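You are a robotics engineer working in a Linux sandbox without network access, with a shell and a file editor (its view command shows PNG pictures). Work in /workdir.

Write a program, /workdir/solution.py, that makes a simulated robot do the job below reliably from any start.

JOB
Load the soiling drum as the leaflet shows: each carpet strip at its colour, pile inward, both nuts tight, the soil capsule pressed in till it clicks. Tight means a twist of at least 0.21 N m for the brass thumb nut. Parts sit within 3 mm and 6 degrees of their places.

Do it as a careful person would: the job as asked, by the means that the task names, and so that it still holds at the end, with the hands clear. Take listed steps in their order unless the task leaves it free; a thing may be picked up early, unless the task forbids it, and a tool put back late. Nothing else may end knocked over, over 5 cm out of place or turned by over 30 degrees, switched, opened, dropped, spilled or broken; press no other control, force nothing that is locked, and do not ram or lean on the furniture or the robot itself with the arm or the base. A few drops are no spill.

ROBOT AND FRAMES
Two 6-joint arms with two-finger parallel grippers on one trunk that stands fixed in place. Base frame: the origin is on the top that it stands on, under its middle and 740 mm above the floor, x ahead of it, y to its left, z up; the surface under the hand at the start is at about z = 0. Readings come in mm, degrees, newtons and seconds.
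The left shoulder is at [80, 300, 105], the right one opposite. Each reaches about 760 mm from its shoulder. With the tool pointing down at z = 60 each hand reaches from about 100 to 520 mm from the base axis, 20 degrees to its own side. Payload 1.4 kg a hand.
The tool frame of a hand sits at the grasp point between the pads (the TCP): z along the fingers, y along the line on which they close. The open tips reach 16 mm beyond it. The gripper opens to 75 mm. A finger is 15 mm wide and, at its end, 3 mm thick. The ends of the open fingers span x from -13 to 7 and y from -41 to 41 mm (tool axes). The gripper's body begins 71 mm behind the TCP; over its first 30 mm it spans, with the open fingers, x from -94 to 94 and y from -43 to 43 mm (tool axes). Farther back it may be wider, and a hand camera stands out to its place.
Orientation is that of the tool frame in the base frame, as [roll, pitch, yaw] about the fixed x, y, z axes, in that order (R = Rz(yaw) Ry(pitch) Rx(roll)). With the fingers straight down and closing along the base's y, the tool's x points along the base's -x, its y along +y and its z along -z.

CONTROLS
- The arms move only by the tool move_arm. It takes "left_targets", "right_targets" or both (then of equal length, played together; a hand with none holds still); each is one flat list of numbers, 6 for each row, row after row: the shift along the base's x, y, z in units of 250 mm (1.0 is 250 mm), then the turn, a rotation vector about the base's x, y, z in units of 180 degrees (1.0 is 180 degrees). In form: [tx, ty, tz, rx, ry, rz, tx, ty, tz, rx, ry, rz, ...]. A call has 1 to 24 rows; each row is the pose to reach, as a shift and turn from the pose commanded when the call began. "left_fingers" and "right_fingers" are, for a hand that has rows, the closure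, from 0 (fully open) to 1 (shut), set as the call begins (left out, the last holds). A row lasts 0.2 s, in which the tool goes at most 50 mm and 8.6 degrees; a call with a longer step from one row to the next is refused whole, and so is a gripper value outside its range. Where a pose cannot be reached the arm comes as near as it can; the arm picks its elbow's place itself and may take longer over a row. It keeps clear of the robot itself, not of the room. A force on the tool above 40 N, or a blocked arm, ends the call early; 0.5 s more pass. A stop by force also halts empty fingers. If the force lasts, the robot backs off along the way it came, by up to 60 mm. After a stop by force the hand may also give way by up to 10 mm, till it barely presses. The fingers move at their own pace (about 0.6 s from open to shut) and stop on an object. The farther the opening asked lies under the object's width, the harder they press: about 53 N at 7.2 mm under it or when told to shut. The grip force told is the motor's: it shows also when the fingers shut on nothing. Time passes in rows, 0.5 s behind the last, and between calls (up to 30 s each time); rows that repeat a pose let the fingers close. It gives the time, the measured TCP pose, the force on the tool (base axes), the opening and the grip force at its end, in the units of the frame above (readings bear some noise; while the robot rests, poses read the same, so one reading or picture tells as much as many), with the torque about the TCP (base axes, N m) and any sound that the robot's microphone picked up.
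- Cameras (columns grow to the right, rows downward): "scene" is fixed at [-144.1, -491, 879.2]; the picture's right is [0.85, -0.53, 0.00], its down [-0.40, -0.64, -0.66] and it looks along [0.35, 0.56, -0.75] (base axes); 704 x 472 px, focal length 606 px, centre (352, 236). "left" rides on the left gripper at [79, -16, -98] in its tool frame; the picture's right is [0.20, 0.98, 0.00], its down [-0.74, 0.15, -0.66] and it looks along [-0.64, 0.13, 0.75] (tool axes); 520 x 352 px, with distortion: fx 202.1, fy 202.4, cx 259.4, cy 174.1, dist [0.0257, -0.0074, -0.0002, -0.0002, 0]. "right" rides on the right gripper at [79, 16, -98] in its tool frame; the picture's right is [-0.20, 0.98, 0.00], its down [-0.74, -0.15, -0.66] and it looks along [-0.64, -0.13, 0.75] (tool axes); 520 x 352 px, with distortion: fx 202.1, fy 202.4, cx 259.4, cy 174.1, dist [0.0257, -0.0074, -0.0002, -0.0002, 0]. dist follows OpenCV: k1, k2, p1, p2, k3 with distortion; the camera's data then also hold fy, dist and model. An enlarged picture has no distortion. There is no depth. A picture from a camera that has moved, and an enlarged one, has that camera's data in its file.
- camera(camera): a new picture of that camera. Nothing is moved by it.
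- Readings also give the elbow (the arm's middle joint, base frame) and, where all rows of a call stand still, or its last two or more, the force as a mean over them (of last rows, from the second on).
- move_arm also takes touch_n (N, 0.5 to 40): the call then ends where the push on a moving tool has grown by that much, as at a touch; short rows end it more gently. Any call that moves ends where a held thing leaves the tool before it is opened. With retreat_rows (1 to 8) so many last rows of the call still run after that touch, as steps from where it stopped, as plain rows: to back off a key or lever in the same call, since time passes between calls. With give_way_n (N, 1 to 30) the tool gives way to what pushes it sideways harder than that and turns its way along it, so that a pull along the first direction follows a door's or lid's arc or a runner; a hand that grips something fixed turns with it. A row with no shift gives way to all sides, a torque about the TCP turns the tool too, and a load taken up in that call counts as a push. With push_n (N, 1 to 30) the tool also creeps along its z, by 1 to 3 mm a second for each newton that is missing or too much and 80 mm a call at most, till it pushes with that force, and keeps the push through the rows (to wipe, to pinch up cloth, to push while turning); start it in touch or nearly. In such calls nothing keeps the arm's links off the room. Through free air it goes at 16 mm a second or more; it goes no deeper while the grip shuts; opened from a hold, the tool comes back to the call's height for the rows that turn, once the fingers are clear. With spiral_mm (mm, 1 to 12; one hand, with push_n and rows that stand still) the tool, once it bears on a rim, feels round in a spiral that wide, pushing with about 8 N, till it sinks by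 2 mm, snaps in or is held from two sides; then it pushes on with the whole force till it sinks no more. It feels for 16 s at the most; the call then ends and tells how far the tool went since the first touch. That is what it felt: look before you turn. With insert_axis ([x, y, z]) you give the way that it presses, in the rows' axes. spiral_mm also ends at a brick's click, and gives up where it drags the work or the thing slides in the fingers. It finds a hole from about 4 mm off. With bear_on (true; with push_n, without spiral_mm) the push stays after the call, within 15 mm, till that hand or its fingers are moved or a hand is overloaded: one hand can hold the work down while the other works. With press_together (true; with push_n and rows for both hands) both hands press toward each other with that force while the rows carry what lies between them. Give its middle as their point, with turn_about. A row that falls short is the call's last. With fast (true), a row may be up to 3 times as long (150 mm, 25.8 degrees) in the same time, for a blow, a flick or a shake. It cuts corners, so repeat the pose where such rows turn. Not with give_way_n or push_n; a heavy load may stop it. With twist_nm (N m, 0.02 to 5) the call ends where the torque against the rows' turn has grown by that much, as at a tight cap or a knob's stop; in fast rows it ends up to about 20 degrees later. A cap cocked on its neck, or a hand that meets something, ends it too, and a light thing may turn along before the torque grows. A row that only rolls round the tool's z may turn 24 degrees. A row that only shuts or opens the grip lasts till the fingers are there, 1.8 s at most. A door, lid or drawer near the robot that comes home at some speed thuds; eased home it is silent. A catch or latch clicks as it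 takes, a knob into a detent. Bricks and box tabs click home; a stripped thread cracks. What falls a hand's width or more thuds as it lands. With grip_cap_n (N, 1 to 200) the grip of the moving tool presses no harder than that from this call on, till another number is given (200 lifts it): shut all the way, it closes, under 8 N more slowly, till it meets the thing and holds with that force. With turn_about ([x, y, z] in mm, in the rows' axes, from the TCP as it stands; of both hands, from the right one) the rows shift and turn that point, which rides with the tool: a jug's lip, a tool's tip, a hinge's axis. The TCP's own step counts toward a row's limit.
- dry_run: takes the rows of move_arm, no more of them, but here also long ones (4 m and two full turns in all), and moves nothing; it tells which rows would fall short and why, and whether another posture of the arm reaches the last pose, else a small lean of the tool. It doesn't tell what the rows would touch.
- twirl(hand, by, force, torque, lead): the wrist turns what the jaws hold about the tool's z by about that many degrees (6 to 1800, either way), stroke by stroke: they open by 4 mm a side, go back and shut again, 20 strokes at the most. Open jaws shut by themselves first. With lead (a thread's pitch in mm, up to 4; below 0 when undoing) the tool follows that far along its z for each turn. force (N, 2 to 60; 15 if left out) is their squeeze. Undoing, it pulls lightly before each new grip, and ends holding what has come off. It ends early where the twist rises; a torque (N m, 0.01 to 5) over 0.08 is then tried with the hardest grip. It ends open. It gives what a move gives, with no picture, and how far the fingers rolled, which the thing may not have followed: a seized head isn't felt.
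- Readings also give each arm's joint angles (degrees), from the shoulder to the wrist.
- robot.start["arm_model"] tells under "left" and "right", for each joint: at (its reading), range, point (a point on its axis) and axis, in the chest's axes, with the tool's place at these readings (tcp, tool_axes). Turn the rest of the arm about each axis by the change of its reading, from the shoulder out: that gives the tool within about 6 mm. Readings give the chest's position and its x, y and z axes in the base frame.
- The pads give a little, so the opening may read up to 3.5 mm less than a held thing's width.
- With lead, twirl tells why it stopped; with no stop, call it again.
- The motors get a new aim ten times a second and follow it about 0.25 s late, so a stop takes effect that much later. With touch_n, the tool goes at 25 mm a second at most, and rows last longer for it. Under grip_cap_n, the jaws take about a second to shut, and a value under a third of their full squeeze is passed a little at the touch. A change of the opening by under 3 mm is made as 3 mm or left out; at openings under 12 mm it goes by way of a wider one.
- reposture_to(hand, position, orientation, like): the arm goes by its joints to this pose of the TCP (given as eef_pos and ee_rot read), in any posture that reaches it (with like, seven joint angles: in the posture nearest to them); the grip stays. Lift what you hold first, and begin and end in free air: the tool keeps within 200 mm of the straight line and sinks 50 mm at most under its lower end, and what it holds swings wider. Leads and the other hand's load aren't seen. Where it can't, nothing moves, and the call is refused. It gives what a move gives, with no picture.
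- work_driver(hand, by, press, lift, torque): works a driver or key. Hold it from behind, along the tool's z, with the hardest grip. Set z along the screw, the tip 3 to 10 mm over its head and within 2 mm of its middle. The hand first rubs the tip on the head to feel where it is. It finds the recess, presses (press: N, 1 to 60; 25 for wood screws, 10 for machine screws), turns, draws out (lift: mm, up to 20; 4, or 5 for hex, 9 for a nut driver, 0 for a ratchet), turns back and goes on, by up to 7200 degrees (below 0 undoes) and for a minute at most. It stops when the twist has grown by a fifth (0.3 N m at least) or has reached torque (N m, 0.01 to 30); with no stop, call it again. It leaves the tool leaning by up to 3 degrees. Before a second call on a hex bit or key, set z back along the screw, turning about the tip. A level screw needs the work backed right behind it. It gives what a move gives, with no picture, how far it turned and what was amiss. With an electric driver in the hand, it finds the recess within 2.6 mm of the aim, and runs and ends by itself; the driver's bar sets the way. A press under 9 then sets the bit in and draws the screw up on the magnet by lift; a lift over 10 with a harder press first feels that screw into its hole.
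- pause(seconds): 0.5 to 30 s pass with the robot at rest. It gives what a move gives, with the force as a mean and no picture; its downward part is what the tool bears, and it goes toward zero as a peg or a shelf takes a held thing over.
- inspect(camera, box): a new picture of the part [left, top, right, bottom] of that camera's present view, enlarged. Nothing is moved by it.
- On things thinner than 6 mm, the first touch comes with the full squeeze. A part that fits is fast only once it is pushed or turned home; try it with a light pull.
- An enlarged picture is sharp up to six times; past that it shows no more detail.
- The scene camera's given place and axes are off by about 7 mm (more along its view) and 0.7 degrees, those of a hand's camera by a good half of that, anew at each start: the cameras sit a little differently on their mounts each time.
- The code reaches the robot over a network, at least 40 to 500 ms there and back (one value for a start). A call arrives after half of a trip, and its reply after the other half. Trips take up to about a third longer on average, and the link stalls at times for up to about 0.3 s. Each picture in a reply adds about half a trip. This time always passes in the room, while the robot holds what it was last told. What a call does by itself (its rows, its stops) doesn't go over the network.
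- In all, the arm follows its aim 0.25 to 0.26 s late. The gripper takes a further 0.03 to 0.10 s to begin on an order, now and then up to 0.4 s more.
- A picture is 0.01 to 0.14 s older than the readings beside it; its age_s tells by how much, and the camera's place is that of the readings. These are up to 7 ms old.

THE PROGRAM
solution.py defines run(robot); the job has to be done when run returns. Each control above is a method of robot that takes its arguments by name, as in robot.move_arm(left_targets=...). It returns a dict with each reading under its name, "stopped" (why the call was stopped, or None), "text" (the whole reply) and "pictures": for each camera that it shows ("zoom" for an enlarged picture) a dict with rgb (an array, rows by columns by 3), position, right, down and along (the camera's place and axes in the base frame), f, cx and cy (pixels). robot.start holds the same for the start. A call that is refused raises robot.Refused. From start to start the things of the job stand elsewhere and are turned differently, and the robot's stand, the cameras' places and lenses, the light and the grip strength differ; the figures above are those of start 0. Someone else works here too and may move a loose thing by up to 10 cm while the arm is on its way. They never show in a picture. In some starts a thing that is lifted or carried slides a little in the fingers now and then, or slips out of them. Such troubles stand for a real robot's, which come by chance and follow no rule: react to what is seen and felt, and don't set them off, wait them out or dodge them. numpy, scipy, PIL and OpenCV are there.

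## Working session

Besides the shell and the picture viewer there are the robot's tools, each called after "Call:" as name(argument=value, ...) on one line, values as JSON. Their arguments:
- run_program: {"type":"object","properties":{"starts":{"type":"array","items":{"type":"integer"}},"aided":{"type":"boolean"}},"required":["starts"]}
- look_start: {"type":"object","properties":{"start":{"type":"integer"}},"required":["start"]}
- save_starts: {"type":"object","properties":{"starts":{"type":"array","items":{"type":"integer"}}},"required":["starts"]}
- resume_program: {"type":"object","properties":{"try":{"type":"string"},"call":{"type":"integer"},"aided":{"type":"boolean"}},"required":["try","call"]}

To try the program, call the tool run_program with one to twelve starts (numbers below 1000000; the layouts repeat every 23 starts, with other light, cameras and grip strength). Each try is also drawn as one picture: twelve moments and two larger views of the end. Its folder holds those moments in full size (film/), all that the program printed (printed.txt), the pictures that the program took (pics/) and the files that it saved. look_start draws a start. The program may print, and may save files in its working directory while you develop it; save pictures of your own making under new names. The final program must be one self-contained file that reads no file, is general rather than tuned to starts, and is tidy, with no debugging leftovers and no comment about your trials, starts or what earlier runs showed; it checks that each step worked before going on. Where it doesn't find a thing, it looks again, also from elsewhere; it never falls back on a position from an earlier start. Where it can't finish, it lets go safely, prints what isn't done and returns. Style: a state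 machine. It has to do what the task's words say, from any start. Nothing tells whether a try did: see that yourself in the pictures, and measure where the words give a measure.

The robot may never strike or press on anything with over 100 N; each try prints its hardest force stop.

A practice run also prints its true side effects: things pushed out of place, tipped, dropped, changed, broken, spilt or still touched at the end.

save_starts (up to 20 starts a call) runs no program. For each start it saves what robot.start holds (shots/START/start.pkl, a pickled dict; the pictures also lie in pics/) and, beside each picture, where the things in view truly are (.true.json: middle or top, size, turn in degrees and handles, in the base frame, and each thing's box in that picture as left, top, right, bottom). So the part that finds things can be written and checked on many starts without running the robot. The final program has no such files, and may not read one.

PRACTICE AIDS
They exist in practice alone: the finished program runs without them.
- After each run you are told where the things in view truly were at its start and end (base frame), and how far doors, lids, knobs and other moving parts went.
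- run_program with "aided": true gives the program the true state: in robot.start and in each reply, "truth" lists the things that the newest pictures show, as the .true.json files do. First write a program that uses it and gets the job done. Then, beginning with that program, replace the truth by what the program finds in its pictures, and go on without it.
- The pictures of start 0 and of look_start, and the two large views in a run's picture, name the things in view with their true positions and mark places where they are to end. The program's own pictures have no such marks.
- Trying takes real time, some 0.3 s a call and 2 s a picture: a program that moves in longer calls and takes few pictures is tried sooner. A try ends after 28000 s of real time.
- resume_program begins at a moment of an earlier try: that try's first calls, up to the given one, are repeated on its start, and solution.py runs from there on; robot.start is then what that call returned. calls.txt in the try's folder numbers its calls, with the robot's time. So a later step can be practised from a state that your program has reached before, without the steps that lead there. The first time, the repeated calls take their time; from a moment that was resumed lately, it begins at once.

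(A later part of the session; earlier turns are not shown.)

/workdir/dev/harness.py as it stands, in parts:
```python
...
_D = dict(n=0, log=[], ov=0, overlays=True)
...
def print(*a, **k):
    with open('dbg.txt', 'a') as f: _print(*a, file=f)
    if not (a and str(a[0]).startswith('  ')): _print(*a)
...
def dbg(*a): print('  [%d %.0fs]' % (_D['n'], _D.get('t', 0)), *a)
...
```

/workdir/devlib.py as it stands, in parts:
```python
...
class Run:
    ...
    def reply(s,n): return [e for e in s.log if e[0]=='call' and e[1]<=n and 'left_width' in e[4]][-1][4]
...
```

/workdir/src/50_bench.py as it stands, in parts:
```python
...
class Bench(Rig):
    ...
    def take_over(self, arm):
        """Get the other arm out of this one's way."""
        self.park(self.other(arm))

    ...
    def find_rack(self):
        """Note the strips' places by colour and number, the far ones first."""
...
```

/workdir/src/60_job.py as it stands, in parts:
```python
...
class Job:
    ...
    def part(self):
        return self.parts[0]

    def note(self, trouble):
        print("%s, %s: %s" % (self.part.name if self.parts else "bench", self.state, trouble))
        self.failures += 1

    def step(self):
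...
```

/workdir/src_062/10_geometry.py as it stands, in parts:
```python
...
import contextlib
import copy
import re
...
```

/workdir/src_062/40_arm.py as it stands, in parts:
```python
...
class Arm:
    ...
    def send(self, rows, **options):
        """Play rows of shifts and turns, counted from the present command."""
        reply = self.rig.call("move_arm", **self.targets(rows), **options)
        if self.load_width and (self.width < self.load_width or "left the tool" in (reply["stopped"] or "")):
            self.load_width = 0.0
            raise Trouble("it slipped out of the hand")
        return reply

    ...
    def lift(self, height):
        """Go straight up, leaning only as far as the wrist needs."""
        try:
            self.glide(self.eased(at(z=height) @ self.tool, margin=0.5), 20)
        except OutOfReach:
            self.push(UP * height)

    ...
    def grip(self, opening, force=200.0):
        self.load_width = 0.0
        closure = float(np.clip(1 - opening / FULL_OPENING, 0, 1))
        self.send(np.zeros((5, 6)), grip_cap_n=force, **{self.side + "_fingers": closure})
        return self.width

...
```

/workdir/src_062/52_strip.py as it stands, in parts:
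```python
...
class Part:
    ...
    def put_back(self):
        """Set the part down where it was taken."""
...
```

```bash
cd /workdir && sed -i 's/^import copy$/import copy\nimport itertools/' src/10_geometry.py && cat > dev/dropnut.py <<'E'
def tell(tag):
    dbg(tag,[(t['name'][:7],np.round(t['centre']).tolist(),round(t['yaw']),round(t['tilt'])) for t in _D.get('truth',[]) if 'nut' in t['name'] or 'capsule' in t['name']])
def main(job):
    import random
    rnd=random.Random(int(abs(job.bench.reply['left_eef_pos'][2]*100+job.bench.reply['right_eef_pos'][2]*1000)))
    todo={'thumb nut 1':2,'thumb nut 2':2}
    while job.state!='end':
        if job.parts and isinstance(job.part,Strip):
            job.bench.take_over(job.bench.left); job.bench.find_rack()
            job.parts=[p for p in job.parts if not isinstance(p,(Strip,Capsule))]
        if job.state=='place' and todo.get(job.part.name):
            p=job.part; arm=p.arm; todo[p.name]-=1
            h=rnd.uniform(50,140)
            arm.load_width=0; arm.lift(h)
            x,y=rnd.uniform(-8,8),rnd.uniform(-8,8)
            arm.send([(x*k/3,y*k/3,40*k/3,0,0,0) for k in (1,2,3,3)],left_fingers=rnd.uniform(0.5,0.6))
            arm.grip(0)
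            print('DROP',p.name,round(h),'after',job.failures)
            job.failures=0
            job.note('dropped'); job.state='recover'; p.picked_at=None; job.failures=2
        elif job.state=='place' and job.part.name=='thumb nut 2':
            print('DONE after',job.failures); job.part.put_back(); job.state='leave'
        was=job.state
        job.step()
        if was=='find' and job.parts and isinstance(job.part,RoundPart): tell('TRUTH')
E
python3 build.py final /tmp/f.py && python3 dev/lint.py /tmp/f.py; awk 'length>120' /tmp/f.py; python3 build.py dropnut; cat dev/harness.py | head -60
```

```text
unused local spots 1409 {'view'}
2441 lines
# ---- dev harness
import pickle as _pk, io as _io, os as _os, time as _tm, types as _ty, traceback as _tb
np.set_printoptions(precision=2, suppress=True, linewidth=200)
_D = dict(n=0, log=[], ov=0, overlays=True)
_print = print
def print(*a, **k):
    with open('dbg.txt', 'a') as f: _print(*a, file=f)
    if not (a and str(a[0]).startswith('  ')): _print(*a)
class _Proxy:
    def __init__(s, r): s._r = r; s.start = r.start; s.Refused = r.Refused
    def __getattr__(s, name):
        f = getattr(s._r, name)
        def g(**kw):
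            try:
                out = f(**kw)
            except s.Refused as e:
                print('   [%d] REFUSED' % _D['n'], name, e); raise
            _D['n'] += 1
            if 't' in out: _D['t'] = out['t']
            if 'truth' in out: _D['truth'] = out['truth']
            _D['log'].append(('call', _D['n'], name, kw, {k: v for k, v in out.items() if k != 'pictures'}))
            for p in out.get('pictures', {}).values(): p['n'] = _D['n']
            if out.get('stopped'): print('   [%d] stopped:' % _D['n'], out['stopped'])
            if name in ('twirl',): print('   [%d]' % _D['n'], {k: v for k, v in out.items() if k not in _D['keys']})
            else:
                for k in out:
                    if k not in _D['keys'] and name not in ('camera', 'inspect'): print('   [%d] %s: %s' % (_D['n'], k, out[k]))
            return out
        return g
def dbg(*a): print('  [%d %.0fs]' % (_D['n'], _D.get('t', 0)), *a)
def P6(T): return np.r_[T[:3, 3], turn_of(T)]
_vi = View.__init__
def _vinit(s, picture, T=None):
    _vi(s, picture, T); s.n = picture.get('n', 0)
    if s.n: _D['log'].append(('view', s.n, s.T.copy(), {k: v for k, v in picture.items() if k != 'rgb'}))
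View.__init__ = _vinit
_fi = Fit.__init__
def _finit(s, sights, guess, *a, **k):
    _fi(s, sights, guess, *a, **k)
    _D['log'].append(('fit', _D['n'], [v.n for v, _ in sights], guess, s.T, s.hits, s.share))
    if _D['overlays']:
        v, shape = sights[-1]
        im = np.clip(v.image, 0, 255).astype(np.uint8)[..., ::-1].copy()
        for T, col in ((guess, (255, 0, 255)), (s.T, (0, 255, 0))):
            for u in v.project(placed(T, shape(apply(inv(T), v.eye)))[:, :3]):
                if np.abs(u).max() < 2000: cv2.circle(im, tuple(int(x) for x in np.round(u * 16)), 12, col, -1, cv2.LINE_AA, 4)
        cv2.putText(im, '%d %.2f' % (s.hits, s.share), (3, 345), 0, 0.5, (0, 255, 255), 1)
        _D['ov'] += 1
        cv2.imwrite('ov_%04d_%04d.jpg' % (v.n, _D['ov']), im, [1, 88])
Fit.__init__ = _finit
class _PK(_pk.Pickler):
    def persistent_id(s, o):
        if isinstance(o, _Proxy): return 'robot'
        if isinstance(o, (type, _ty.FunctionType)) and globals().get(o.__name__) is o: return 'g:' + o.__name__
class _UP(_pk.Unpickler):
    def persistent_load(s, i): return _D['robot'] if i == 'robot' else globals()[i[2:]]
def snap(job, tag=''):
    with open('state_%04d_%s.pkl' % (_D['n'], tag), 'wb') as f: _PK(f).dump((job, _D['n'], _D['keys']))
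_run = run
def run(robot):
```

Call:
run_program(starts=[465,474,478,461,462,463,464,466,467,468,469,470], aided=true)

```text
start 465: the program ran to its end; ended at 661 s after 455 calls; force stops 0; side effects: none; picture: runs/063_start465/film.png
truly, at the start (base frame, mm): cream carpet strip middle [312.0, 285.0, 48.0], turned -90.0 degrees; red carpet strip middle [312.0, 375.0, 48.0], turned -90.0 degrees; cream carpet strip middle [358.0, 285.0, 48.0], turned -90.0 degrees; red carpet strip middle [358.0, 375.0, 48.0], turned -90.0 degrees; cream carpet strip middle [404.0, 285.0, 48.0], turned -90.0 degrees; red carpet strip middle [404.0, 375.0, 48.0], turned -90.0 degrees; studded tumbler middle [167.0, -215.0, 19.0], turned -61.0 degrees; orange seal ring middle [316.0, 555.0, 8.0], turned -93.0 degrees; clear drum lid middle [365.0, -140.0, 17.0], turned -90.0 degrees; brass thumb nut middle [94.0, 19.0, 10.0], turned -66.0 degrees; brass thumb nut middle [234.0, -78.0, 10.0], turned -106.0 degrees; soil capsule middle [240.0, 440.0, 34.0], turned -90.0 degrees; notebook middle [575.0, -370.0, 7.0], turned -86.0 degrees; soiling drum middle [295.0, 110.0, 61.0], turned -90.0 degrees; leaflet middle [586.0, 57.0, 133.0], turned -90.0 degrees
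truly, at the end (base frame, mm): cream carpet strip middle [312.0, 285.0, 48.0], turned -90.0 degrees; red carpet strip middle [312.0, 375.0, 48.0], turned -90.0 degrees; cream carpet strip middle [358.0, 285.0, 48.0], turned -90.0 degrees; red carpet strip middle [358.0, 375.0, 48.0], turned -90.0 degrees; cream carpet strip middle [404.0, 285.0, 48.0], turned -90.0 degrees; red carpet strip middle [404.0, 375.0, 48.0], turned -90.0 degrees; studded tumbler middle [294.0, 109.0, 25.0], turned 32.0 degrees; orange seal ring middle [295.0, 109.0, 86.0], turned -173.0 degrees; clear drum lid middle [294.0, 110.0, 111.0], turned -90.0 degrees; brass thumb nut middle [295.0, 197.0, 112.0], turned -40.0 degrees; brass thumb nut middle [233.0, -71.0, 10.0], turned -120.0 degrees; soil capsule middle [240.0, 440.0, 34.0], turned -90.0 degrees; soiling drum middle [295.0, 110.0, 61.0], turned -90.0 degrees; notebook middle [575.0, -370.0, 7.0], turned -86.0 degrees
DROP thumb nut 1 133 after 1
thumb nut 1, place: dropped
DROP thumb nut 1 70 after 2
thumb nut 1, place: dropped
DROP thumb nut 2 76 after 0
thumb nut 2, place: dropped
DROP thumb nut 2 78 after 2
thumb nut 2, place: dropped
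DONE after 2
real 1039 s cpu 63 s calls 455 robot 661 s

start 474: the program ran to its end; ended at 889 s after 503 calls; force stops 0; side effects: none; picture: runs/063_start474/film.png
truly, at the start (base frame, mm): cream carpet strip middle [312.0, 285.0, 48.0], turned -90.0 degrees; red carpet strip middle [312.0, 375.0, 48.0], turned -90.0 degrees; cream carpet strip middle [358.0, 285.0, 48.0], turned -90.0 degrees; red carpet strip middle [358.0, 375.0, 48.0], turned -90.0 degrees; cream carpet strip middle [404.0, 285.0, 48.0], turned -90.0 degrees; red carpet strip middle [404.0, 375.0, 48.0], turned -90.0 degrees; studded tumbler middle [163.0, -220.0, 19.0], turned -116.0 degrees; orange seal ring middle [362.0, 510.0, 8.0], turned -94.0 degrees; clear drum lid middle [376.0, -156.0, 17.0], turned -90.0 degrees; brass thumb nut middle [89.0, 2.0, 10.0], turned -67.0 degrees; brass thumb nut middle [228.0, -72.0, 10.0], turned -125.0 degrees; soil capsule middle [240.0, 440.0, 34.0], turned -90.0 degrees; leaflet middle [592.0, 180.0, 133.0], turned -90.0 degrees; notebook middle [575.0, -370.0, 7.0], turned -86.0 degrees; soiling drum middle [295.0, 110.0, 61.0], turned -90.0 degrees
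truly, at the end (base frame, mm): cream carpet strip middle [312.0, 285.0, 48.0], turned -90.0 degrees; red carpet strip middle [312.0, 375.0, 48.0], turned -90.0 degrees; cream carpet strip middle [358.0, 285.0, 48.0], turned -90.0 degrees; red carpet strip middle [358.0, 375.0, 48.0], turned -90.0 degrees; cream carpet strip middle [404.0, 285.0, 48.0], turned -90.0 degrees; red carpet strip middle [404.0, 375.0, 48.0], turned -90.0 degrees; studded tumbler middle [295.0, 111.0, 25.0], turned -89.0 degrees; orange seal ring middle [295.0, 111.0, 86.0], turned 132.0 degrees; clear drum lid middle [295.0, 110.0, 110.0], turned -90.0 degrees; brass thumb nut middle [346.0, 213.0, 10.0], turned -19.0 degrees; brass thumb nut middle [295.0, 197.0, 111.0], turned -21.0 degrees; soil capsule middle [240.0, 440.0, 34.0], turned -90.0 degrees; soiling drum middle [295.0, 110.0, 61.0], turned -90.0 degrees; notebook middle [575.0, -370.0, 7.0], turned -86.0 degrees; leaflet middle [592.0, 180.0, 133.0], turned -90.0 degrees
DROP thumb nut 1 105 after 0
thumb nut 1, place: dropped
DROP thumb nut 1 51 after 2
thumb nut 1, place: dropped
thumb nut 2, pick: the fingers met something
DROP thumb nut 2 53 after 1
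thumb nut 2, place: dropped
DROP thumb nut 2 104 after 2
thumb nut 2, place: dropped
thumb nut 2, find: it cannot be gripped where it lies
thumb nut 2, find: it cannot be gripped where it lies
thumb nut 2, find: it cannot be gripped where it lies
thumb nut 2, find: it cannot be gripped where it lies
thumb nut 2, find: it cannot be gripped where it lies
thumb nut 2, find: it cannot be gripped where it lies
thumb nut 2, find: it cannot be gripped where it lies
thumb nut 2, find: it cannot be gripped where it lies
thumb nut 2, find: it cannot be gripped where it lies
thumb nut 2, find: it cannot be gripped where it lies
thumb nut 2, find: it cannot be gripped where it lies
thumb nut 2, find: it cannot be gripped where it lies
Not done: thumb nut 2
real 1495 s cpu 98 s calls 503 robot 889 s

start 478: the program ran to its end; ended at 1062 s after 602 calls; force stops 0; side effects: none; picture: runs/063_start478/film.png
truly, at the start (base frame, mm): cream carpet strip middle [312.0, 285.0, 48.0], turned -90.0 degrees; red carpet strip middle [312.0, 375.0, 48.0], turned -90.0 degrees; cream carpet strip middle [358.0, 285.0, 48.0], turned -90.0 degrees; red carpet strip middle [358.0, 375.0, 48.0], turned -90.0 degrees; cream carpet strip middle [404.0, 285.0, 48.0], turned -90.0 degrees; red carpet strip middle [404.0, 375.0, 48.0], turned -90.0 degrees; studded tumbler middle [112.0, -163.0, 19.0], turned -83.0 degrees; orange seal ring middle [380.0, 523.0, 8.0], turned -96.0 degrees; clear drum lid middle [374.0, -133.0, 17.0], turned -89.0 degrees; brass thumb nut middle [93.0, 34.0, 10.0], turned -75.0 degrees; brass thumb nut middle [203.0, -28.0, 10.0], turned -123.0 degrees; soil capsule middle [240.0, 440.0, 34.0], turned -90.0 degrees; notebook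 middle [575.0, -370.0, 7.0], turned -86.0 degrees; soiling drum middle [295.0, 110.0, 61.0], turned -90.0 degrees; leaflet middle [588.0, 110.0, 133.0], turned -90.0 degrees
truly, at the end (base frame, mm): cream carpet strip middle [312.0, 285.0, 48.0], turned -90.0 degrees; red carpet strip middle [312.0, 375.0, 48.0], turned -90.0 degrees; cream carpet strip middle [358.0, 285.0, 48.0], turned -90.0 degrees; red carpet strip middle [358.0, 375.0, 48.0], turned -90.0 degrees; cream carpet strip middle [404.0, 285.0, 48.0], turned -90.0 degrees; red carpet strip middle [404.0, 375.0, 48.0], turned -90.0 degrees; studded tumbler middle [295.0, 109.0, 25.0], turned 30.0 degrees; orange seal ring middle [294.0, 109.0, 86.0], turned 162.0 degrees; clear drum lid middle [294.0, 110.0, 111.0], turned -90.0 degrees; brass thumb nut middle [160.0, -143.0, 10.0], turned -102.0 degrees; brass thumb nut middle [295.0, 197.0, 112.0], turned -149.0 degrees; soil capsule middle [240.0, 440.0, 34.0], turned -90.0 degrees; soiling drum middle [295.0, 110.0, 61.0], turned -90.0 degrees; notebook middle [575.0, -370.0, 7.0], turned -86.0 degrees; leaflet middle [588.0, 110.0, 133.0], turned -90.0 degrees
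tumbler, check: it is not in its place
DROP thumb nut 1 139 after 0
thumb nut 1, place: dropped
DROP thumb nut 1 104 after 2
thumb nut 1, place: dropped
DROP thumb nut 2 54 after 0
thumb nut 2, place: dropped
DROP thumb nut 2 71 after 3
thumb nut 2, place: dropped
DONE after 5
real 1668 s cpu 65 s calls 602 robot 1062 s

start 461: the program ran to its end; ended at 937 s after 548 calls; force stops 0; side effects: none; picture: runs/063_start461/film.png
truly, at the start (base frame, mm): cream carpet strip middle [312.0, 285.0, 48.0], turned -90.0 degrees; red carpet strip middle [312.0, 375.0, 48.0], turned -90.0 degrees; cream carpet strip middle [358.0, 285.0, 48.0], turned -90.0 degrees; red carpet strip middle [358.0, 375.0, 48.0], turned -90.0 degrees; cream carpet strip middle [404.0, 285.0, 48.0], turned -90.0 degrees; red carpet strip middle [404.0, 375.0, 48.0], turned -90.0 degrees; studded tumbler middle [125.0, -109.0, 19.0], turned -118.0 degrees; orange seal ring middle [383.0, 538.0, 8.0], turned -92.0 degrees; clear drum lid middle [374.0, -139.0, 17.0], turned -91.0 degrees; brass thumb nut middle [138.0, 39.0, 10.0], turned -102.0 degrees; brass thumb nut middle [239.0, -129.0, 10.0], turned -107.0 degrees; soil capsule middle [240.0, 440.0, 34.0], turned -90.0 degrees; notebook middle [575.0, -370.0, 7.0], turned -86.0 degrees; soiling drum middle [295.0, 110.0, 61.0], turned -90.0 degrees; leaflet middle [588.0, 110.0, 133.0], turned -90.0 degrees
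truly, at the end (base frame, mm): cream carpet strip middle [312.0, 285.0, 48.0], turned -90.0 degrees; red carpet strip middle [312.0, 375.0, 48.0], turned -90.0 degrees; cream carpet strip middle [358.0, 285.0, 48.0], turned -90.0 degrees; red carpet strip middle [358.0, 375.0, 48.0], turned -90.0 degrees; cream carpet strip middle [404.0, 285.0, 48.0], turned -90.0 degrees; red carpet strip middle [404.0, 375.0, 48.0], turned -90.0 degrees; studded tumbler middle [294.0, 110.0, 25.0], turned -88.0 degrees; orange seal ring middle [295.0, 110.0, 86.0], turned -164.0 degrees; clear drum lid middle [294.0, 109.0, 111.0], turned -90.0 degrees; brass thumb nut middle [295.0, 197.0, 112.0], turned 174.0 degrees; brass thumb nut middle [179.0, -154.0, 10.0], turned 36.0 degrees; soil capsule middle [240.0, 440.0, 34.0], turned -90.0 degrees; soiling drum middle [295.0, 110.0, 61.0], turned -90.0 degrees; notebook middle [575.0, -370.0, 7.0], turned -86.0 degrees; leaflet middle [588.0, 110.0, 133.0], turned -90.0 degrees
DROP thumb nut 1 137 after 0
thumb nut 1, place: dropped
DROP thumb nut 1 94 after 2
thumb nut 1, place: dropped
DROP thumb nut 2 128 after 1
thumb nut 2, place: dropped
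thumb nut 2, draw_out: it is no longer where it was
DROP thumb nut 2 87 after 4
thumb nut 2, place: dropped
DONE after 4
real 1600 s cpu 104 s calls 548 robot 937 s

start 462: the program ran to its end; ended at 973 s after 581 calls; force stops 0; side effects: so nut1 was dropped, not set down; picture: runs/063_start462/film.png
truly, at the start (base frame, mm): cream carpet strip middle [312.0, 285.0, 48.0], turned -90.0 degrees; red carpet strip middle [312.0, 375.0, 48.0], turned -90.0 degrees; cream carpet strip middle [358.0, 285.0, 48.0], turned -90.0 degrees; red carpet strip middle [358.0, 375.0, 48.0], turned -90.0 degrees; cream carpet strip middle [404.0, 285.0, 48.0], turned -90.0 degrees; red carpet strip middle [404.0, 375.0, 48.0], turned -90.0 degrees; studded tumbler middle [121.0, -130.0, 19.0], turned -123.0 degrees; orange seal ring middle [265.0, 565.0, 8.0], turned -104.0 degrees; clear drum lid middle [367.0, -151.0, 17.0], turned -89.0 degrees; brass thumb nut middle [157.0, 48.0, 10.0], turned -60.0 degrees; brass thumb nut middle [207.0, -136.0, 10.0], turned -109.0 degrees; soil capsule middle [240.0, 440.0, 34.0], turned -90.0 degrees; notebook middle [575.0, -370.0, 7.0], turned -86.0 degrees; soiling drum middle [295.0, 110.0, 61.0], turned -90.0 degrees; leaflet middle [585.0, 111.0, 133.0], turned -90.0 degrees
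truly, at the end (base frame, mm): cream carpet strip middle [312.0, 285.0, 48.0], turned -90.0 degrees; red carpet strip middle [312.0, 375.0, 48.0], turned -90.0 degrees; cream carpet strip middle [358.0, 285.0, 48.0], turned -90.0 degrees; red carpet strip middle [358.0, 375.0, 48.0], turned -90.0 degrees; cream carpet strip middle [404.0, 285.0, 48.0], turned -90.0 degrees; red carpet strip middle [404.0, 375.0, 48.0], turned -90.0 degrees; studded tumbler middle [294.0, 112.0, 25.0], turned -88.0 degrees; orange seal ring middle [295.0, 110.0, 86.0], turned 169.0 degrees; clear drum lid middle [295.0, 109.0, 111.0], turned -90.0 degrees; brass thumb nut middle [295.0, 197.0, 112.0], turned -82.0 degrees; brass thumb nut middle [197.0, -159.0, 10.0], turned -172.0 degrees; soil capsule middle [240.0, 440.0, 34.0], turned -90.0 degrees; soiling drum middle [295.0, 110.0, 61.0], turned -90.0 degrees; notebook middle [575.0, -370.0, 7.0], turned -86.0 degrees; leaflet middle [585.0, 111.0, 133.0], turned -90.0 degrees
DROP thumb nut 1 128 after 0
thumb nut 1, place: dropped
thumb nut 1, pick: it is no longer where it was
DROP thumb nut 1 125 after 4
thumb nut 1, place: dropped
DROP thumb nut 2 104 after 1
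thumb nut 2, place: dropped
DROP thumb nut 2 138 after 4
thumb nut 2, place: dropped
DONE after 4
real 1555 s cpu 81 s calls 581 robot 973 s

start 463: the program ran to its end; ended at 787 s after 427 calls; force stops 0; side effects: none; picture: runs/063_start463/film.png
truly, at the start (base frame, mm): cream carpet strip middle [312.0, 285.0, 48.0], turned -90.0 degrees; red carpet strip middle [312.0, 375.0, 48.0], turned -90.0 degrees; cream carpet strip middle [358.0, 285.0, 48.0], turned -90.0 degrees; red carpet strip middle [358.0, 375.0, 48.0], turned -90.0 degrees; cream carpet strip middle [404.0, 285.0, 48.0], turned -90.0 degrees; red carpet strip middle [404.0, 375.0, 48.0], turned -90.0 degrees; orange seal ring middle [408.0, 562.0, 8.0], turned -112.0 degrees; clear drum lid middle [369.0, -165.0, 17.0], turned -92.0 degrees; brass thumb nut middle [117.0, -29.0, 10.0], turned -75.0 degrees; brass thumb nut middle [168.0, -89.0, 10.0], turned -63.0 degrees; soil capsule middle [240.0, 440.0, 34.0], turned -90.0 degrees; leaflet middle [558.0, 179.0, 133.0], turned -83.0 degrees; notebook middle [575.0, -370.0, 7.0], turned -86.0 degrees; soiling drum middle [295.0, 110.0, 61.0], turned -90.0 degrees
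truly, at the end (base frame, mm): cream carpet strip middle [312.0, 285.0, 48.0], turned -90.0 degrees; red carpet strip middle [312.0, 375.0, 48.0], turned -90.0 degrees; cream carpet strip middle [358.0, 285.0, 48.0], turned -90.0 degrees; red carpet strip middle [358.0, 375.0, 48.0], turned -90.0 degrees; cream carpet strip middle [404.0, 285.0, 48.0], turned -90.0 degrees; red carpet strip middle [404.0, 375.0, 48.0], turned -90.0 degrees; studded tumbler middle [296.0, 110.0, 25.0], turned -89.0 degrees; orange seal ring middle [295.0, 110.0, 86.0], turned 174.0 degrees; clear drum lid middle [294.0, 110.0, 111.0], turned -90.0 degrees; brass thumb nut middle [295.0, 197.0, 112.0], turned -142.0 degrees; brass thumb nut middle [162.0, -82.0, 10.0], turned -54.0 degrees; soil capsule middle [240.0, 440.0, 34.0], turned -90.0 degrees; soiling drum middle [295.0, 110.0, 61.0], turned -90.0 degrees; leaflet middle [558.0, 179.0, 133.0], turned -83.0 degrees; notebook middle [575.0, -370.0, 7.0], turned -86.0 degrees
DROP thumb nut 1 82 after 0
thumb nut 1, place: dropped
DROP thumb nut 1 111 after 2
thumb nut 1, place: dropped
DROP thumb nut 2 88 after 0
thumb nut 2, place: dropped
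DROP thumb nut 2 89 after 2
thumb nut 2, place: dropped
DONE after 2
real 1185 s cpu 50 s calls 427 robot 787 s

start 464: the program ran to its end; ended at 651 s after 409 calls; force stops 0; side effects: none; picture: runs/063_start464/film.png
truly, at the start (base frame, mm): cream carpet strip middle [312.0, 285.0, 48.0], turned -90.0 degrees; red carpet strip middle [312.0, 375.0, 48.0], turned -90.0 degrees; cream carpet strip middle [358.0, 285.0, 48.0], turned -90.0 degrees; red carpet strip middle [358.0, 375.0, 48.0], turned -90.0 degrees; cream carpet strip middle [404.0, 285.0, 48.0], turned -90.0 degrees; red carpet strip middle [404.0, 375.0, 48.0], turned -90.0 degrees; studded tumbler middle [141.0, -91.0, 19.0], turned -87.0 degrees; orange seal ring middle [399.0, 551.0, 8.0], turned -97.0 degrees; clear drum lid middle [369.0, -157.0, 17.0], turned -88.0 degrees; brass thumb nut middle [209.0, -22.0, 10.0], turned -74.0 degrees; brass thumb nut middle [204.0, -114.0, 10.0], turned -95.0 degrees; soil capsule middle [240.0, 440.0, 34.0], turned -90.0 degrees; notebook middle [575.0, -370.0, 7.0], turned -86.0 degrees; soiling drum middle [295.0, 110.0, 61.0], turned -90.0 degrees; leaflet middle [588.0, 110.0, 133.0], turned -90.0 degrees
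truly, at the end (base frame, mm): cream carpet strip middle [312.0, 285.0, 48.0], turned -90.0 degrees; red carpet strip middle [312.0, 375.0, 48.0], turned -90.0 degrees; cream carpet strip middle [358.0, 285.0, 48.0], turned -90.0 degrees; red carpet strip middle [358.0, 375.0, 48.0], turned -90.0 degrees; cream carpet strip middle [404.0, 285.0, 48.0], turned -90.0 degrees; red carpet strip middle [404.0, 375.0, 48.0], turned -90.0 degrees; studded tumbler middle [295.0, 109.0, 25.0], turned 31.0 degrees; orange seal ring middle [295.0, 110.0, 86.0], turned -168.0 degrees; clear drum lid middle [294.0, 110.0, 111.0], turned -90.0 degrees; brass thumb nut middle [295.0, 197.0, 112.0], turned 148.0 degrees; brass thumb nut middle [204.0, -117.0, 10.0], turned -93.0 degrees; soil capsule middle [240.0, 440.0, 34.0], turned -90.0 degrees; soiling drum middle [295.0, 110.0, 61.0], turned -90.0 degrees; notebook middle [575.0, -370.0, 7.0], turned -86.0 degrees
DROP thumb nut 1 72 after 0
thumb nut 1, place: dropped
DROP thumb nut 1 57 after 2
thumb nut 1, place: dropped
DROP thumb nut 2 55 after 0
thumb nut 2, place: dropped
DROP thumb nut 2 114 after 2
thumb nut 2, place: dropped
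DONE after 2
real 1012 s cpu 54 s calls 409 robot 651 s

start 466: the program ran to its end; ended at 649 s after 421 calls; force stops 0; side effects: none; picture: runs/063_start466/film.png
truly, at the start (base frame, mm): cream carpet strip middle [312.0, 285.0, 48.0], turned -90.0 degrees; red carpet strip middle [312.0, 375.0, 48.0], turned -90.0 degrees; cream carpet strip middle [358.0, 285.0, 48.0], turned -90.0 degrees; red carpet strip middle [358.0, 375.0, 48.0], turned -90.0 degrees; cream carpet strip middle [404.0, 285.0, 48.0], turned -90.0 degrees; red carpet strip middle [404.0, 375.0, 48.0], turned -90.0 degrees; studded tumbler middle [136.0, -100.0, 19.0], turned -82.0 degrees; orange seal ring middle [489.0, 519.0, 8.0], turned -70.0 degrees; clear drum lid middle [375.0, -132.0, 17.0], turned -88.0 degrees; brass thumb nut middle [104.0, 48.0, 10.0], turned -102.0 degrees; brass thumb nut middle [230.0, -39.0, 10.0], turned -104.0 degrees; soil capsule middle [240.0, 440.0, 34.0], turned -90.0 degrees; notebook middle [575.0, -370.0, 7.0], turned -86.0 degrees; soiling drum middle [295.0, 110.0, 61.0], turned -90.0 degrees; leaflet middle [588.0, 110.0, 133.0], turned -90.0 degrees
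truly, at the end (base frame, mm): cream carpet strip middle [312.0, 285.0, 48.0], turned -90.0 degrees; red carpet strip middle [312.0, 375.0, 48.0], turned -90.0 degrees; cream carpet strip middle [358.0, 285.0, 48.0], turned -90.0 degrees; red carpet strip middle [358.0, 375.0, 48.0], turned -90.0 degrees; cream carpet strip middle [404.0, 285.0, 48.0], turned -90.0 degrees; red carpet strip middle [404.0, 375.0, 48.0], turned -90.0 degrees; studded tumbler middle [295.0, 109.0, 25.0], turned 31.0 degrees; orange seal ring middle [295.0, 111.0, 86.0], turned -131.0 degrees; clear drum lid middle [295.0, 111.0, 110.0], turned -90.0 degrees; brass thumb nut middle [99.0, 54.0, 10.0], turned -102.0 degrees; brass thumb nut middle [295.0, 197.0, 111.0], turned 26.0 degrees; soil capsule middle [240.0, 440.0, 34.0], turned -90.0 degrees; soiling drum middle [295.0, 110.0, 61.0], turned -90.0 degrees; notebook middle [575.0, -370.0, 7.0], turned -86.0 degrees
DROP thumb nut 1 100 after 0
thumb nut 1, place: dropped
DROP thumb nut 1 85 after 2
thumb nut 1, place: dropped
DROP thumb nut 2 65 after 0
thumb nut 2, place: dropped
DROP thumb nut 2 59 after 2
thumb nut 2, place: dropped
DONE after 2
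real 1035 s cpu 48 s calls 421 robot 648 s

start 467: the program ran to its end; ended at 747 s after 490 calls; force stops 0; side effects: none; picture: runs/063_start467/film.png
truly, at the start (base frame, mm): cream carpet strip middle [312.0, 285.0, 48.0], turned -90.0 degrees; red carpet strip middle [312.0, 375.0, 48.0], turned -90.0 degrees; cream carpet strip middle [358.0, 285.0, 48.0], turned -90.0 degrees; red carpet strip middle [358.0, 375.0, 48.0], turned -90.0 degrees; cream carpet strip middle [404.0, 285.0, 48.0], turned -90.0 degrees; red carpet strip middle [404.0, 375.0, 48.0], turned -90.0 degrees; orange seal ring middle [371.0, 531.0, 8.0], turned -96.0 degrees; clear drum lid middle [366.0, -153.0, 17.0], turned -89.0 degrees; brass thumb nut middle [156.0, -22.0, 10.0], turned -83.0 degrees; brass thumb nut middle [114.0, -83.0, 10.0], turned -89.0 degrees; leaflet middle [554.0, 201.0, 133.0], turned -83.0 degrees; notebook middle [575.0, -370.0, 7.0], turned -86.0 degrees; soiling drum middle [295.0, 110.0, 61.0], turned -90.0 degrees
truly, at the end (base frame, mm): cream carpet strip middle [312.0, 285.0, 48.0], turned -90.0 degrees; red carpet strip middle [312.0, 375.0, 48.0], turned -90.0 degrees; cream carpet strip middle [358.0, 285.0, 48.0], turned -90.0 degrees; red carpet strip middle [358.0, 375.0, 48.0], turned -90.0 degrees; cream carpet strip middle [404.0, 285.0, 48.0], turned -90.0 degrees; red carpet strip middle [404.0, 375.0, 48.0], turned -90.0 degrees; studded tumbler middle [294.0, 111.0, 25.0], turned -85.0 degrees; orange seal ring middle [296.0, 111.0, 86.0], turned 178.0 degrees; clear drum lid middle [295.0, 110.0, 110.0], turned -90.0 degrees; brass thumb nut middle [176.0, -47.0, 10.0], turned -94.0 degrees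; brass thumb nut middle [295.0, 197.0, 111.0], turned 116.0 degrees; soiling drum middle [295.0, 110.0, 61.0], turned -90.0 degrees; leaflet middle [554.0, 201.0, 133.0], turned -83.0 degrees; notebook middle [575.0, -370.0, 7.0], turned -86.0 degrees
DROP thumb nut 1 76 after 0
thumb nut 1, place: dropped
DROP thumb nut 1 83 after 2
thumb nut 1, place: dropped
DROP thumb nut 2 123 after 0
thumb nut 2, place: dropped
DROP thumb nut 2 105 after 4
thumb nut 2, place: dropped
DONE after 2
real 1258 s cpu 63 s calls 490 robot 747 s

start 468: the program ran to its end; ended at 1195 s after 735 calls; force stops 0; side effects: none; picture: runs/063_start468/film.png
truly, at the start (base frame, mm): cream carpet strip middle [312.0, 285.0, 48.0], turned -90.0 degrees; red carpet strip middle [312.0, 375.0, 48.0], turned -90.0 degrees; cream carpet strip middle [358.0, 285.0, 48.0], turned -90.0 degrees; red carpet strip middle [358.0, 375.0, 48.0], turned -90.0 degrees; cream carpet strip middle [404.0, 285.0, 48.0], turned -90.0 degrees; red carpet strip middle [404.0, 375.0, 48.0], turned -90.0 degrees; studded tumbler middle [129.0, -173.0, 19.0], turned -121.0 degrees; orange seal ring middle [281.0, 562.0, 8.0], turned -90.0 degrees; clear drum lid middle [371.0, -161.0, 17.0], turned -93.0 degrees; brass thumb nut middle [203.0, -82.0, 10.0], turned -66.0 degrees; brass thumb nut middle [114.0, -51.0, 10.0], turned -65.0 degrees; soil capsule middle [240.0, 440.0, 34.0], turned -90.0 degrees; notebook middle [575.0, -370.0, 7.0], turned -86.0 degrees; soiling drum middle [295.0, 110.0, 61.0], turned -90.0 degrees; leaflet middle [588.0, 110.0, 133.0], turned -90.0 degrees
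truly, at the end (base frame, mm): cream carpet strip middle [312.0, 285.0, 48.0], turned -90.0 degrees; red carpet strip middle [312.0, 375.0, 48.0], turned -90.0 degrees; cream carpet strip middle [358.0, 285.0, 48.0], turned -90.0 degrees; red carpet strip middle [358.0, 375.0, 48.0], turned -90.0 degrees; cream carpet strip middle [404.0, 285.0, 48.0], turned -90.0 degrees; red carpet strip middle [404.0, 375.0, 48.0], turned -90.0 degrees; studded tumbler middle [294.0, 110.0, 25.0], turned -89.0 degrees; orange seal ring middle [296.0, 111.0, 86.0], turned -172.0 degrees; clear drum lid middle [295.0, 109.0, 111.0], turned -90.0 degrees; brass thumb nut middle [295.0, 197.0, 112.0], turned -157.0 degrees; brass thumb nut middle [184.0, -38.0, 10.0], turned 132.0 degrees; soil capsule middle [240.0, 440.0, 34.0], turned -90.0 degrees; soiling drum middle [295.0, 110.0, 61.0], turned -90.0 degrees; notebook middle [575.0, -370.0, 7.0], turned -86.0 degrees; leaflet middle [588.0, 110.0, 133.0], turned -90.0 degrees
DROP thumb nut 1 80 after 0
thumb nut 1, place: dropped
DROP thumb nut 1 123 after 2
thumb nut 1, place: dropped
DROP thumb nut 2 57 after 5
thumb nut 2, place: dropped
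DROP thumb nut 2 53 after 2
thumb nut 2, place: dropped
thumb nut 2, pick: it is no longer where it was
DONE after 5
real 2153 s cpu 165 s calls 735 robot 1194 s

start 469: the program ran to its end; ended at 657 s after 429 calls; force stops 0; side effects: none; picture: runs/063_start469/film.png
truly, at the start (base frame, mm): cream carpet strip middle [312.0, 285.0, 48.0], turned -90.0 degrees; red carpet strip middle [312.0, 375.0, 48.0], turned -90.0 degrees; cream carpet strip middle [358.0, 285.0, 48.0], turned -90.0 degrees; red carpet strip middle [358.0, 375.0, 48.0], turned -90.0 degrees; cream carpet strip middle [404.0, 285.0, 48.0], turned -90.0 degrees; red carpet strip middle [404.0, 375.0, 48.0], turned -90.0 degrees; studded tumbler middle [84.0, -112.0, 19.0], turned -71.0 degrees; orange seal ring middle [386.0, 530.0, 8.0], turned -91.0 degrees; clear drum lid middle [369.0, -138.0, 17.0], turned -93.0 degrees; brass thumb nut middle [140.0, 25.0, 10.0], turned -106.0 degrees; brass thumb nut middle [121.0, -41.0, 10.0], turned -110.0 degrees; soil capsule middle [240.0, 440.0, 34.0], turned -90.0 degrees; notebook middle [575.0, -370.0, 7.0], turned -86.0 degrees; soiling drum middle [295.0, 110.0, 61.0], turned -90.0 degrees; leaflet middle [588.0, 110.0, 133.0], turned -90.0 degrees
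truly, at the end (base frame, mm): cream carpet strip middle [312.0, 285.0, 48.0], turned -90.0 degrees; red carpet strip middle [312.0, 375.0, 48.0], turned -90.0 degrees; cream carpet strip middle [358.0, 285.0, 48.0], turned -90.0 degrees; red carpet strip middle [358.0, 375.0, 48.0], turned -90.0 degrees; cream carpet strip middle [404.0, 285.0, 48.0], turned -90.0 degrees; red carpet strip middle [404.0, 375.0, 48.0], turned -90.0 degrees; studded tumbler middle [294.0, 109.0, 25.0], turned 32.0 degrees; orange seal ring middle [295.0, 110.0, 86.0], turned -179.0 degrees; clear drum lid middle [295.0, 111.0, 111.0], turned -90.0 degrees; brass thumb nut middle [138.0, 29.0, 10.0], turned -100.0 degrees; brass thumb nut middle [295.0, 197.0, 112.0], turned -136.0 degrees; soil capsule middle [240.0, 440.0, 34.0], turned -90.0 degrees; soiling drum middle [295.0, 110.0, 61.0], turned -90.0 degrees; notebook middle [575.0, -370.0, 7.0], turned -86.0 degrees; leaflet middle [588.0, 110.0, 133.0], turned -90.0 degrees
DROP thumb nut 1 63 after 0
thumb nut 1, place: dropped
DROP thumb nut 1 71 after 2
thumb nut 1, place: dropped
DROP thumb nut 2 94 after 0
thumb nut 2, place: dropped
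DROP thumb nut 2 54 after 2
thumb nut 2, place: dropped
DONE after 2
real 1055 s cpu 60 s calls 429 robot 657 s

start 470: the program ran to its end; ended at 748 s after 494 calls; force stops 0; side effects: none; picture: runs/063_start470/film.png
truly, at the start (base frame, mm): cream carpet strip middle [312.0, 285.0, 48.0], turned -90.0 degrees; red carpet strip middle [312.0, 375.0, 48.0], turned -90.0 degrees; cream carpet strip middle [358.0, 285.0, 48.0], turned -90.0 degrees; red carpet strip middle [358.0, 375.0, 48.0], turned -90.0 degrees; cream carpet strip middle [404.0, 285.0, 48.0], turned -90.0 degrees; red carpet strip middle [404.0, 375.0, 48.0], turned -90.0 degrees; studded tumbler middle [115.0, -108.0, 19.0], turned -79.0 degrees; orange seal ring middle [376.0, 513.0, 8.0], turned -94.0 degrees; clear drum lid middle [365.0, -140.0, 17.0], turned -90.0 degrees; brass thumb nut middle [192.0, -60.0, 10.0], turned -55.0 degrees; brass thumb nut middle [206.0, -115.0, 10.0], turned -90.0 degrees; soil capsule middle [240.0, 440.0, 34.0], turned -90.0 degrees; notebook middle [575.0, -370.0, 7.0], turned -86.0 degrees; soiling drum middle [295.0, 110.0, 61.0], turned -90.0 degrees; leaflet middle [585.0, 107.0, 133.0], turned -89.0 degrees
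truly, at the end (base frame, mm): cream carpet strip middle [312.0, 285.0, 48.0], turned -90.0 degrees; red carpet strip middle [312.0, 375.0, 48.0], turned -90.0 degrees; cream carpet strip middle [358.0, 285.0, 48.0], turned -90.0 degrees; red carpet strip middle [358.0, 375.0, 48.0], turned -90.0 degrees; cream carpet strip middle [404.0, 285.0, 48.0], turned -90.0 degrees; red carpet strip middle [404.0, 375.0, 48.0], turned -90.0 degrees; studded tumbler middle [295.0, 109.0, 25.0], turned 31.0 degrees; orange seal ring middle [295.0, 111.0, 86.0], turned 152.0 degrees; clear drum lid middle [295.0, 110.0, 111.0], turned -90.0 degrees; brass thumb nut middle [295.0, 197.0, 112.0], turned -160.0 degrees; brass thumb nut middle [109.0, -331.0, 13.0], turned 172.0 degrees; soil capsule middle [240.0, 440.0, 34.0], turned -90.0 degrees; soiling drum middle [295.0, 110.0, 61.0], turned -90.0 degrees; notebook middle [575.0, -370.0, 7.0], turned -86.0 degrees; leaflet middle [585.0, 107.0, 133.0], turned -89.0 degrees
DROP thumb nut 1 54 after 0
thumb nut 1, place: dropped
DROP thumb nut 1 50 after 2
thumb nut 1, place: dropped
DROP thumb nut 2 133 after 2
thumb nut 2, place: dropped
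thumb nut 2, find: it cannot be gripped where it lies
thumb nut 2, find: it cannot be gripped where it lies
thumb nut 2, find: it cannot be gripped where it lies
thumb nut 2, find: it cannot be gripped where it lies
thumb nut 2, find: it cannot be gripped where it lies
thumb nut 2, find: it cannot be gripped where it lies
thumb nut 2, find: it cannot be gripped where it lies
thumb nut 2, find: it cannot be gripped where it lies
thumb nut 2, find: it cannot be gripped where it lies
thumb nut 2, find: it cannot be gripped where it lies
thumb nut 2, find: it cannot be gripped where it lies
thumb nut 2, find: it cannot be gripped where it lies
Not done: thumb nut 2
real 1271 s cpu 92 s calls 494 robot 748 s
```

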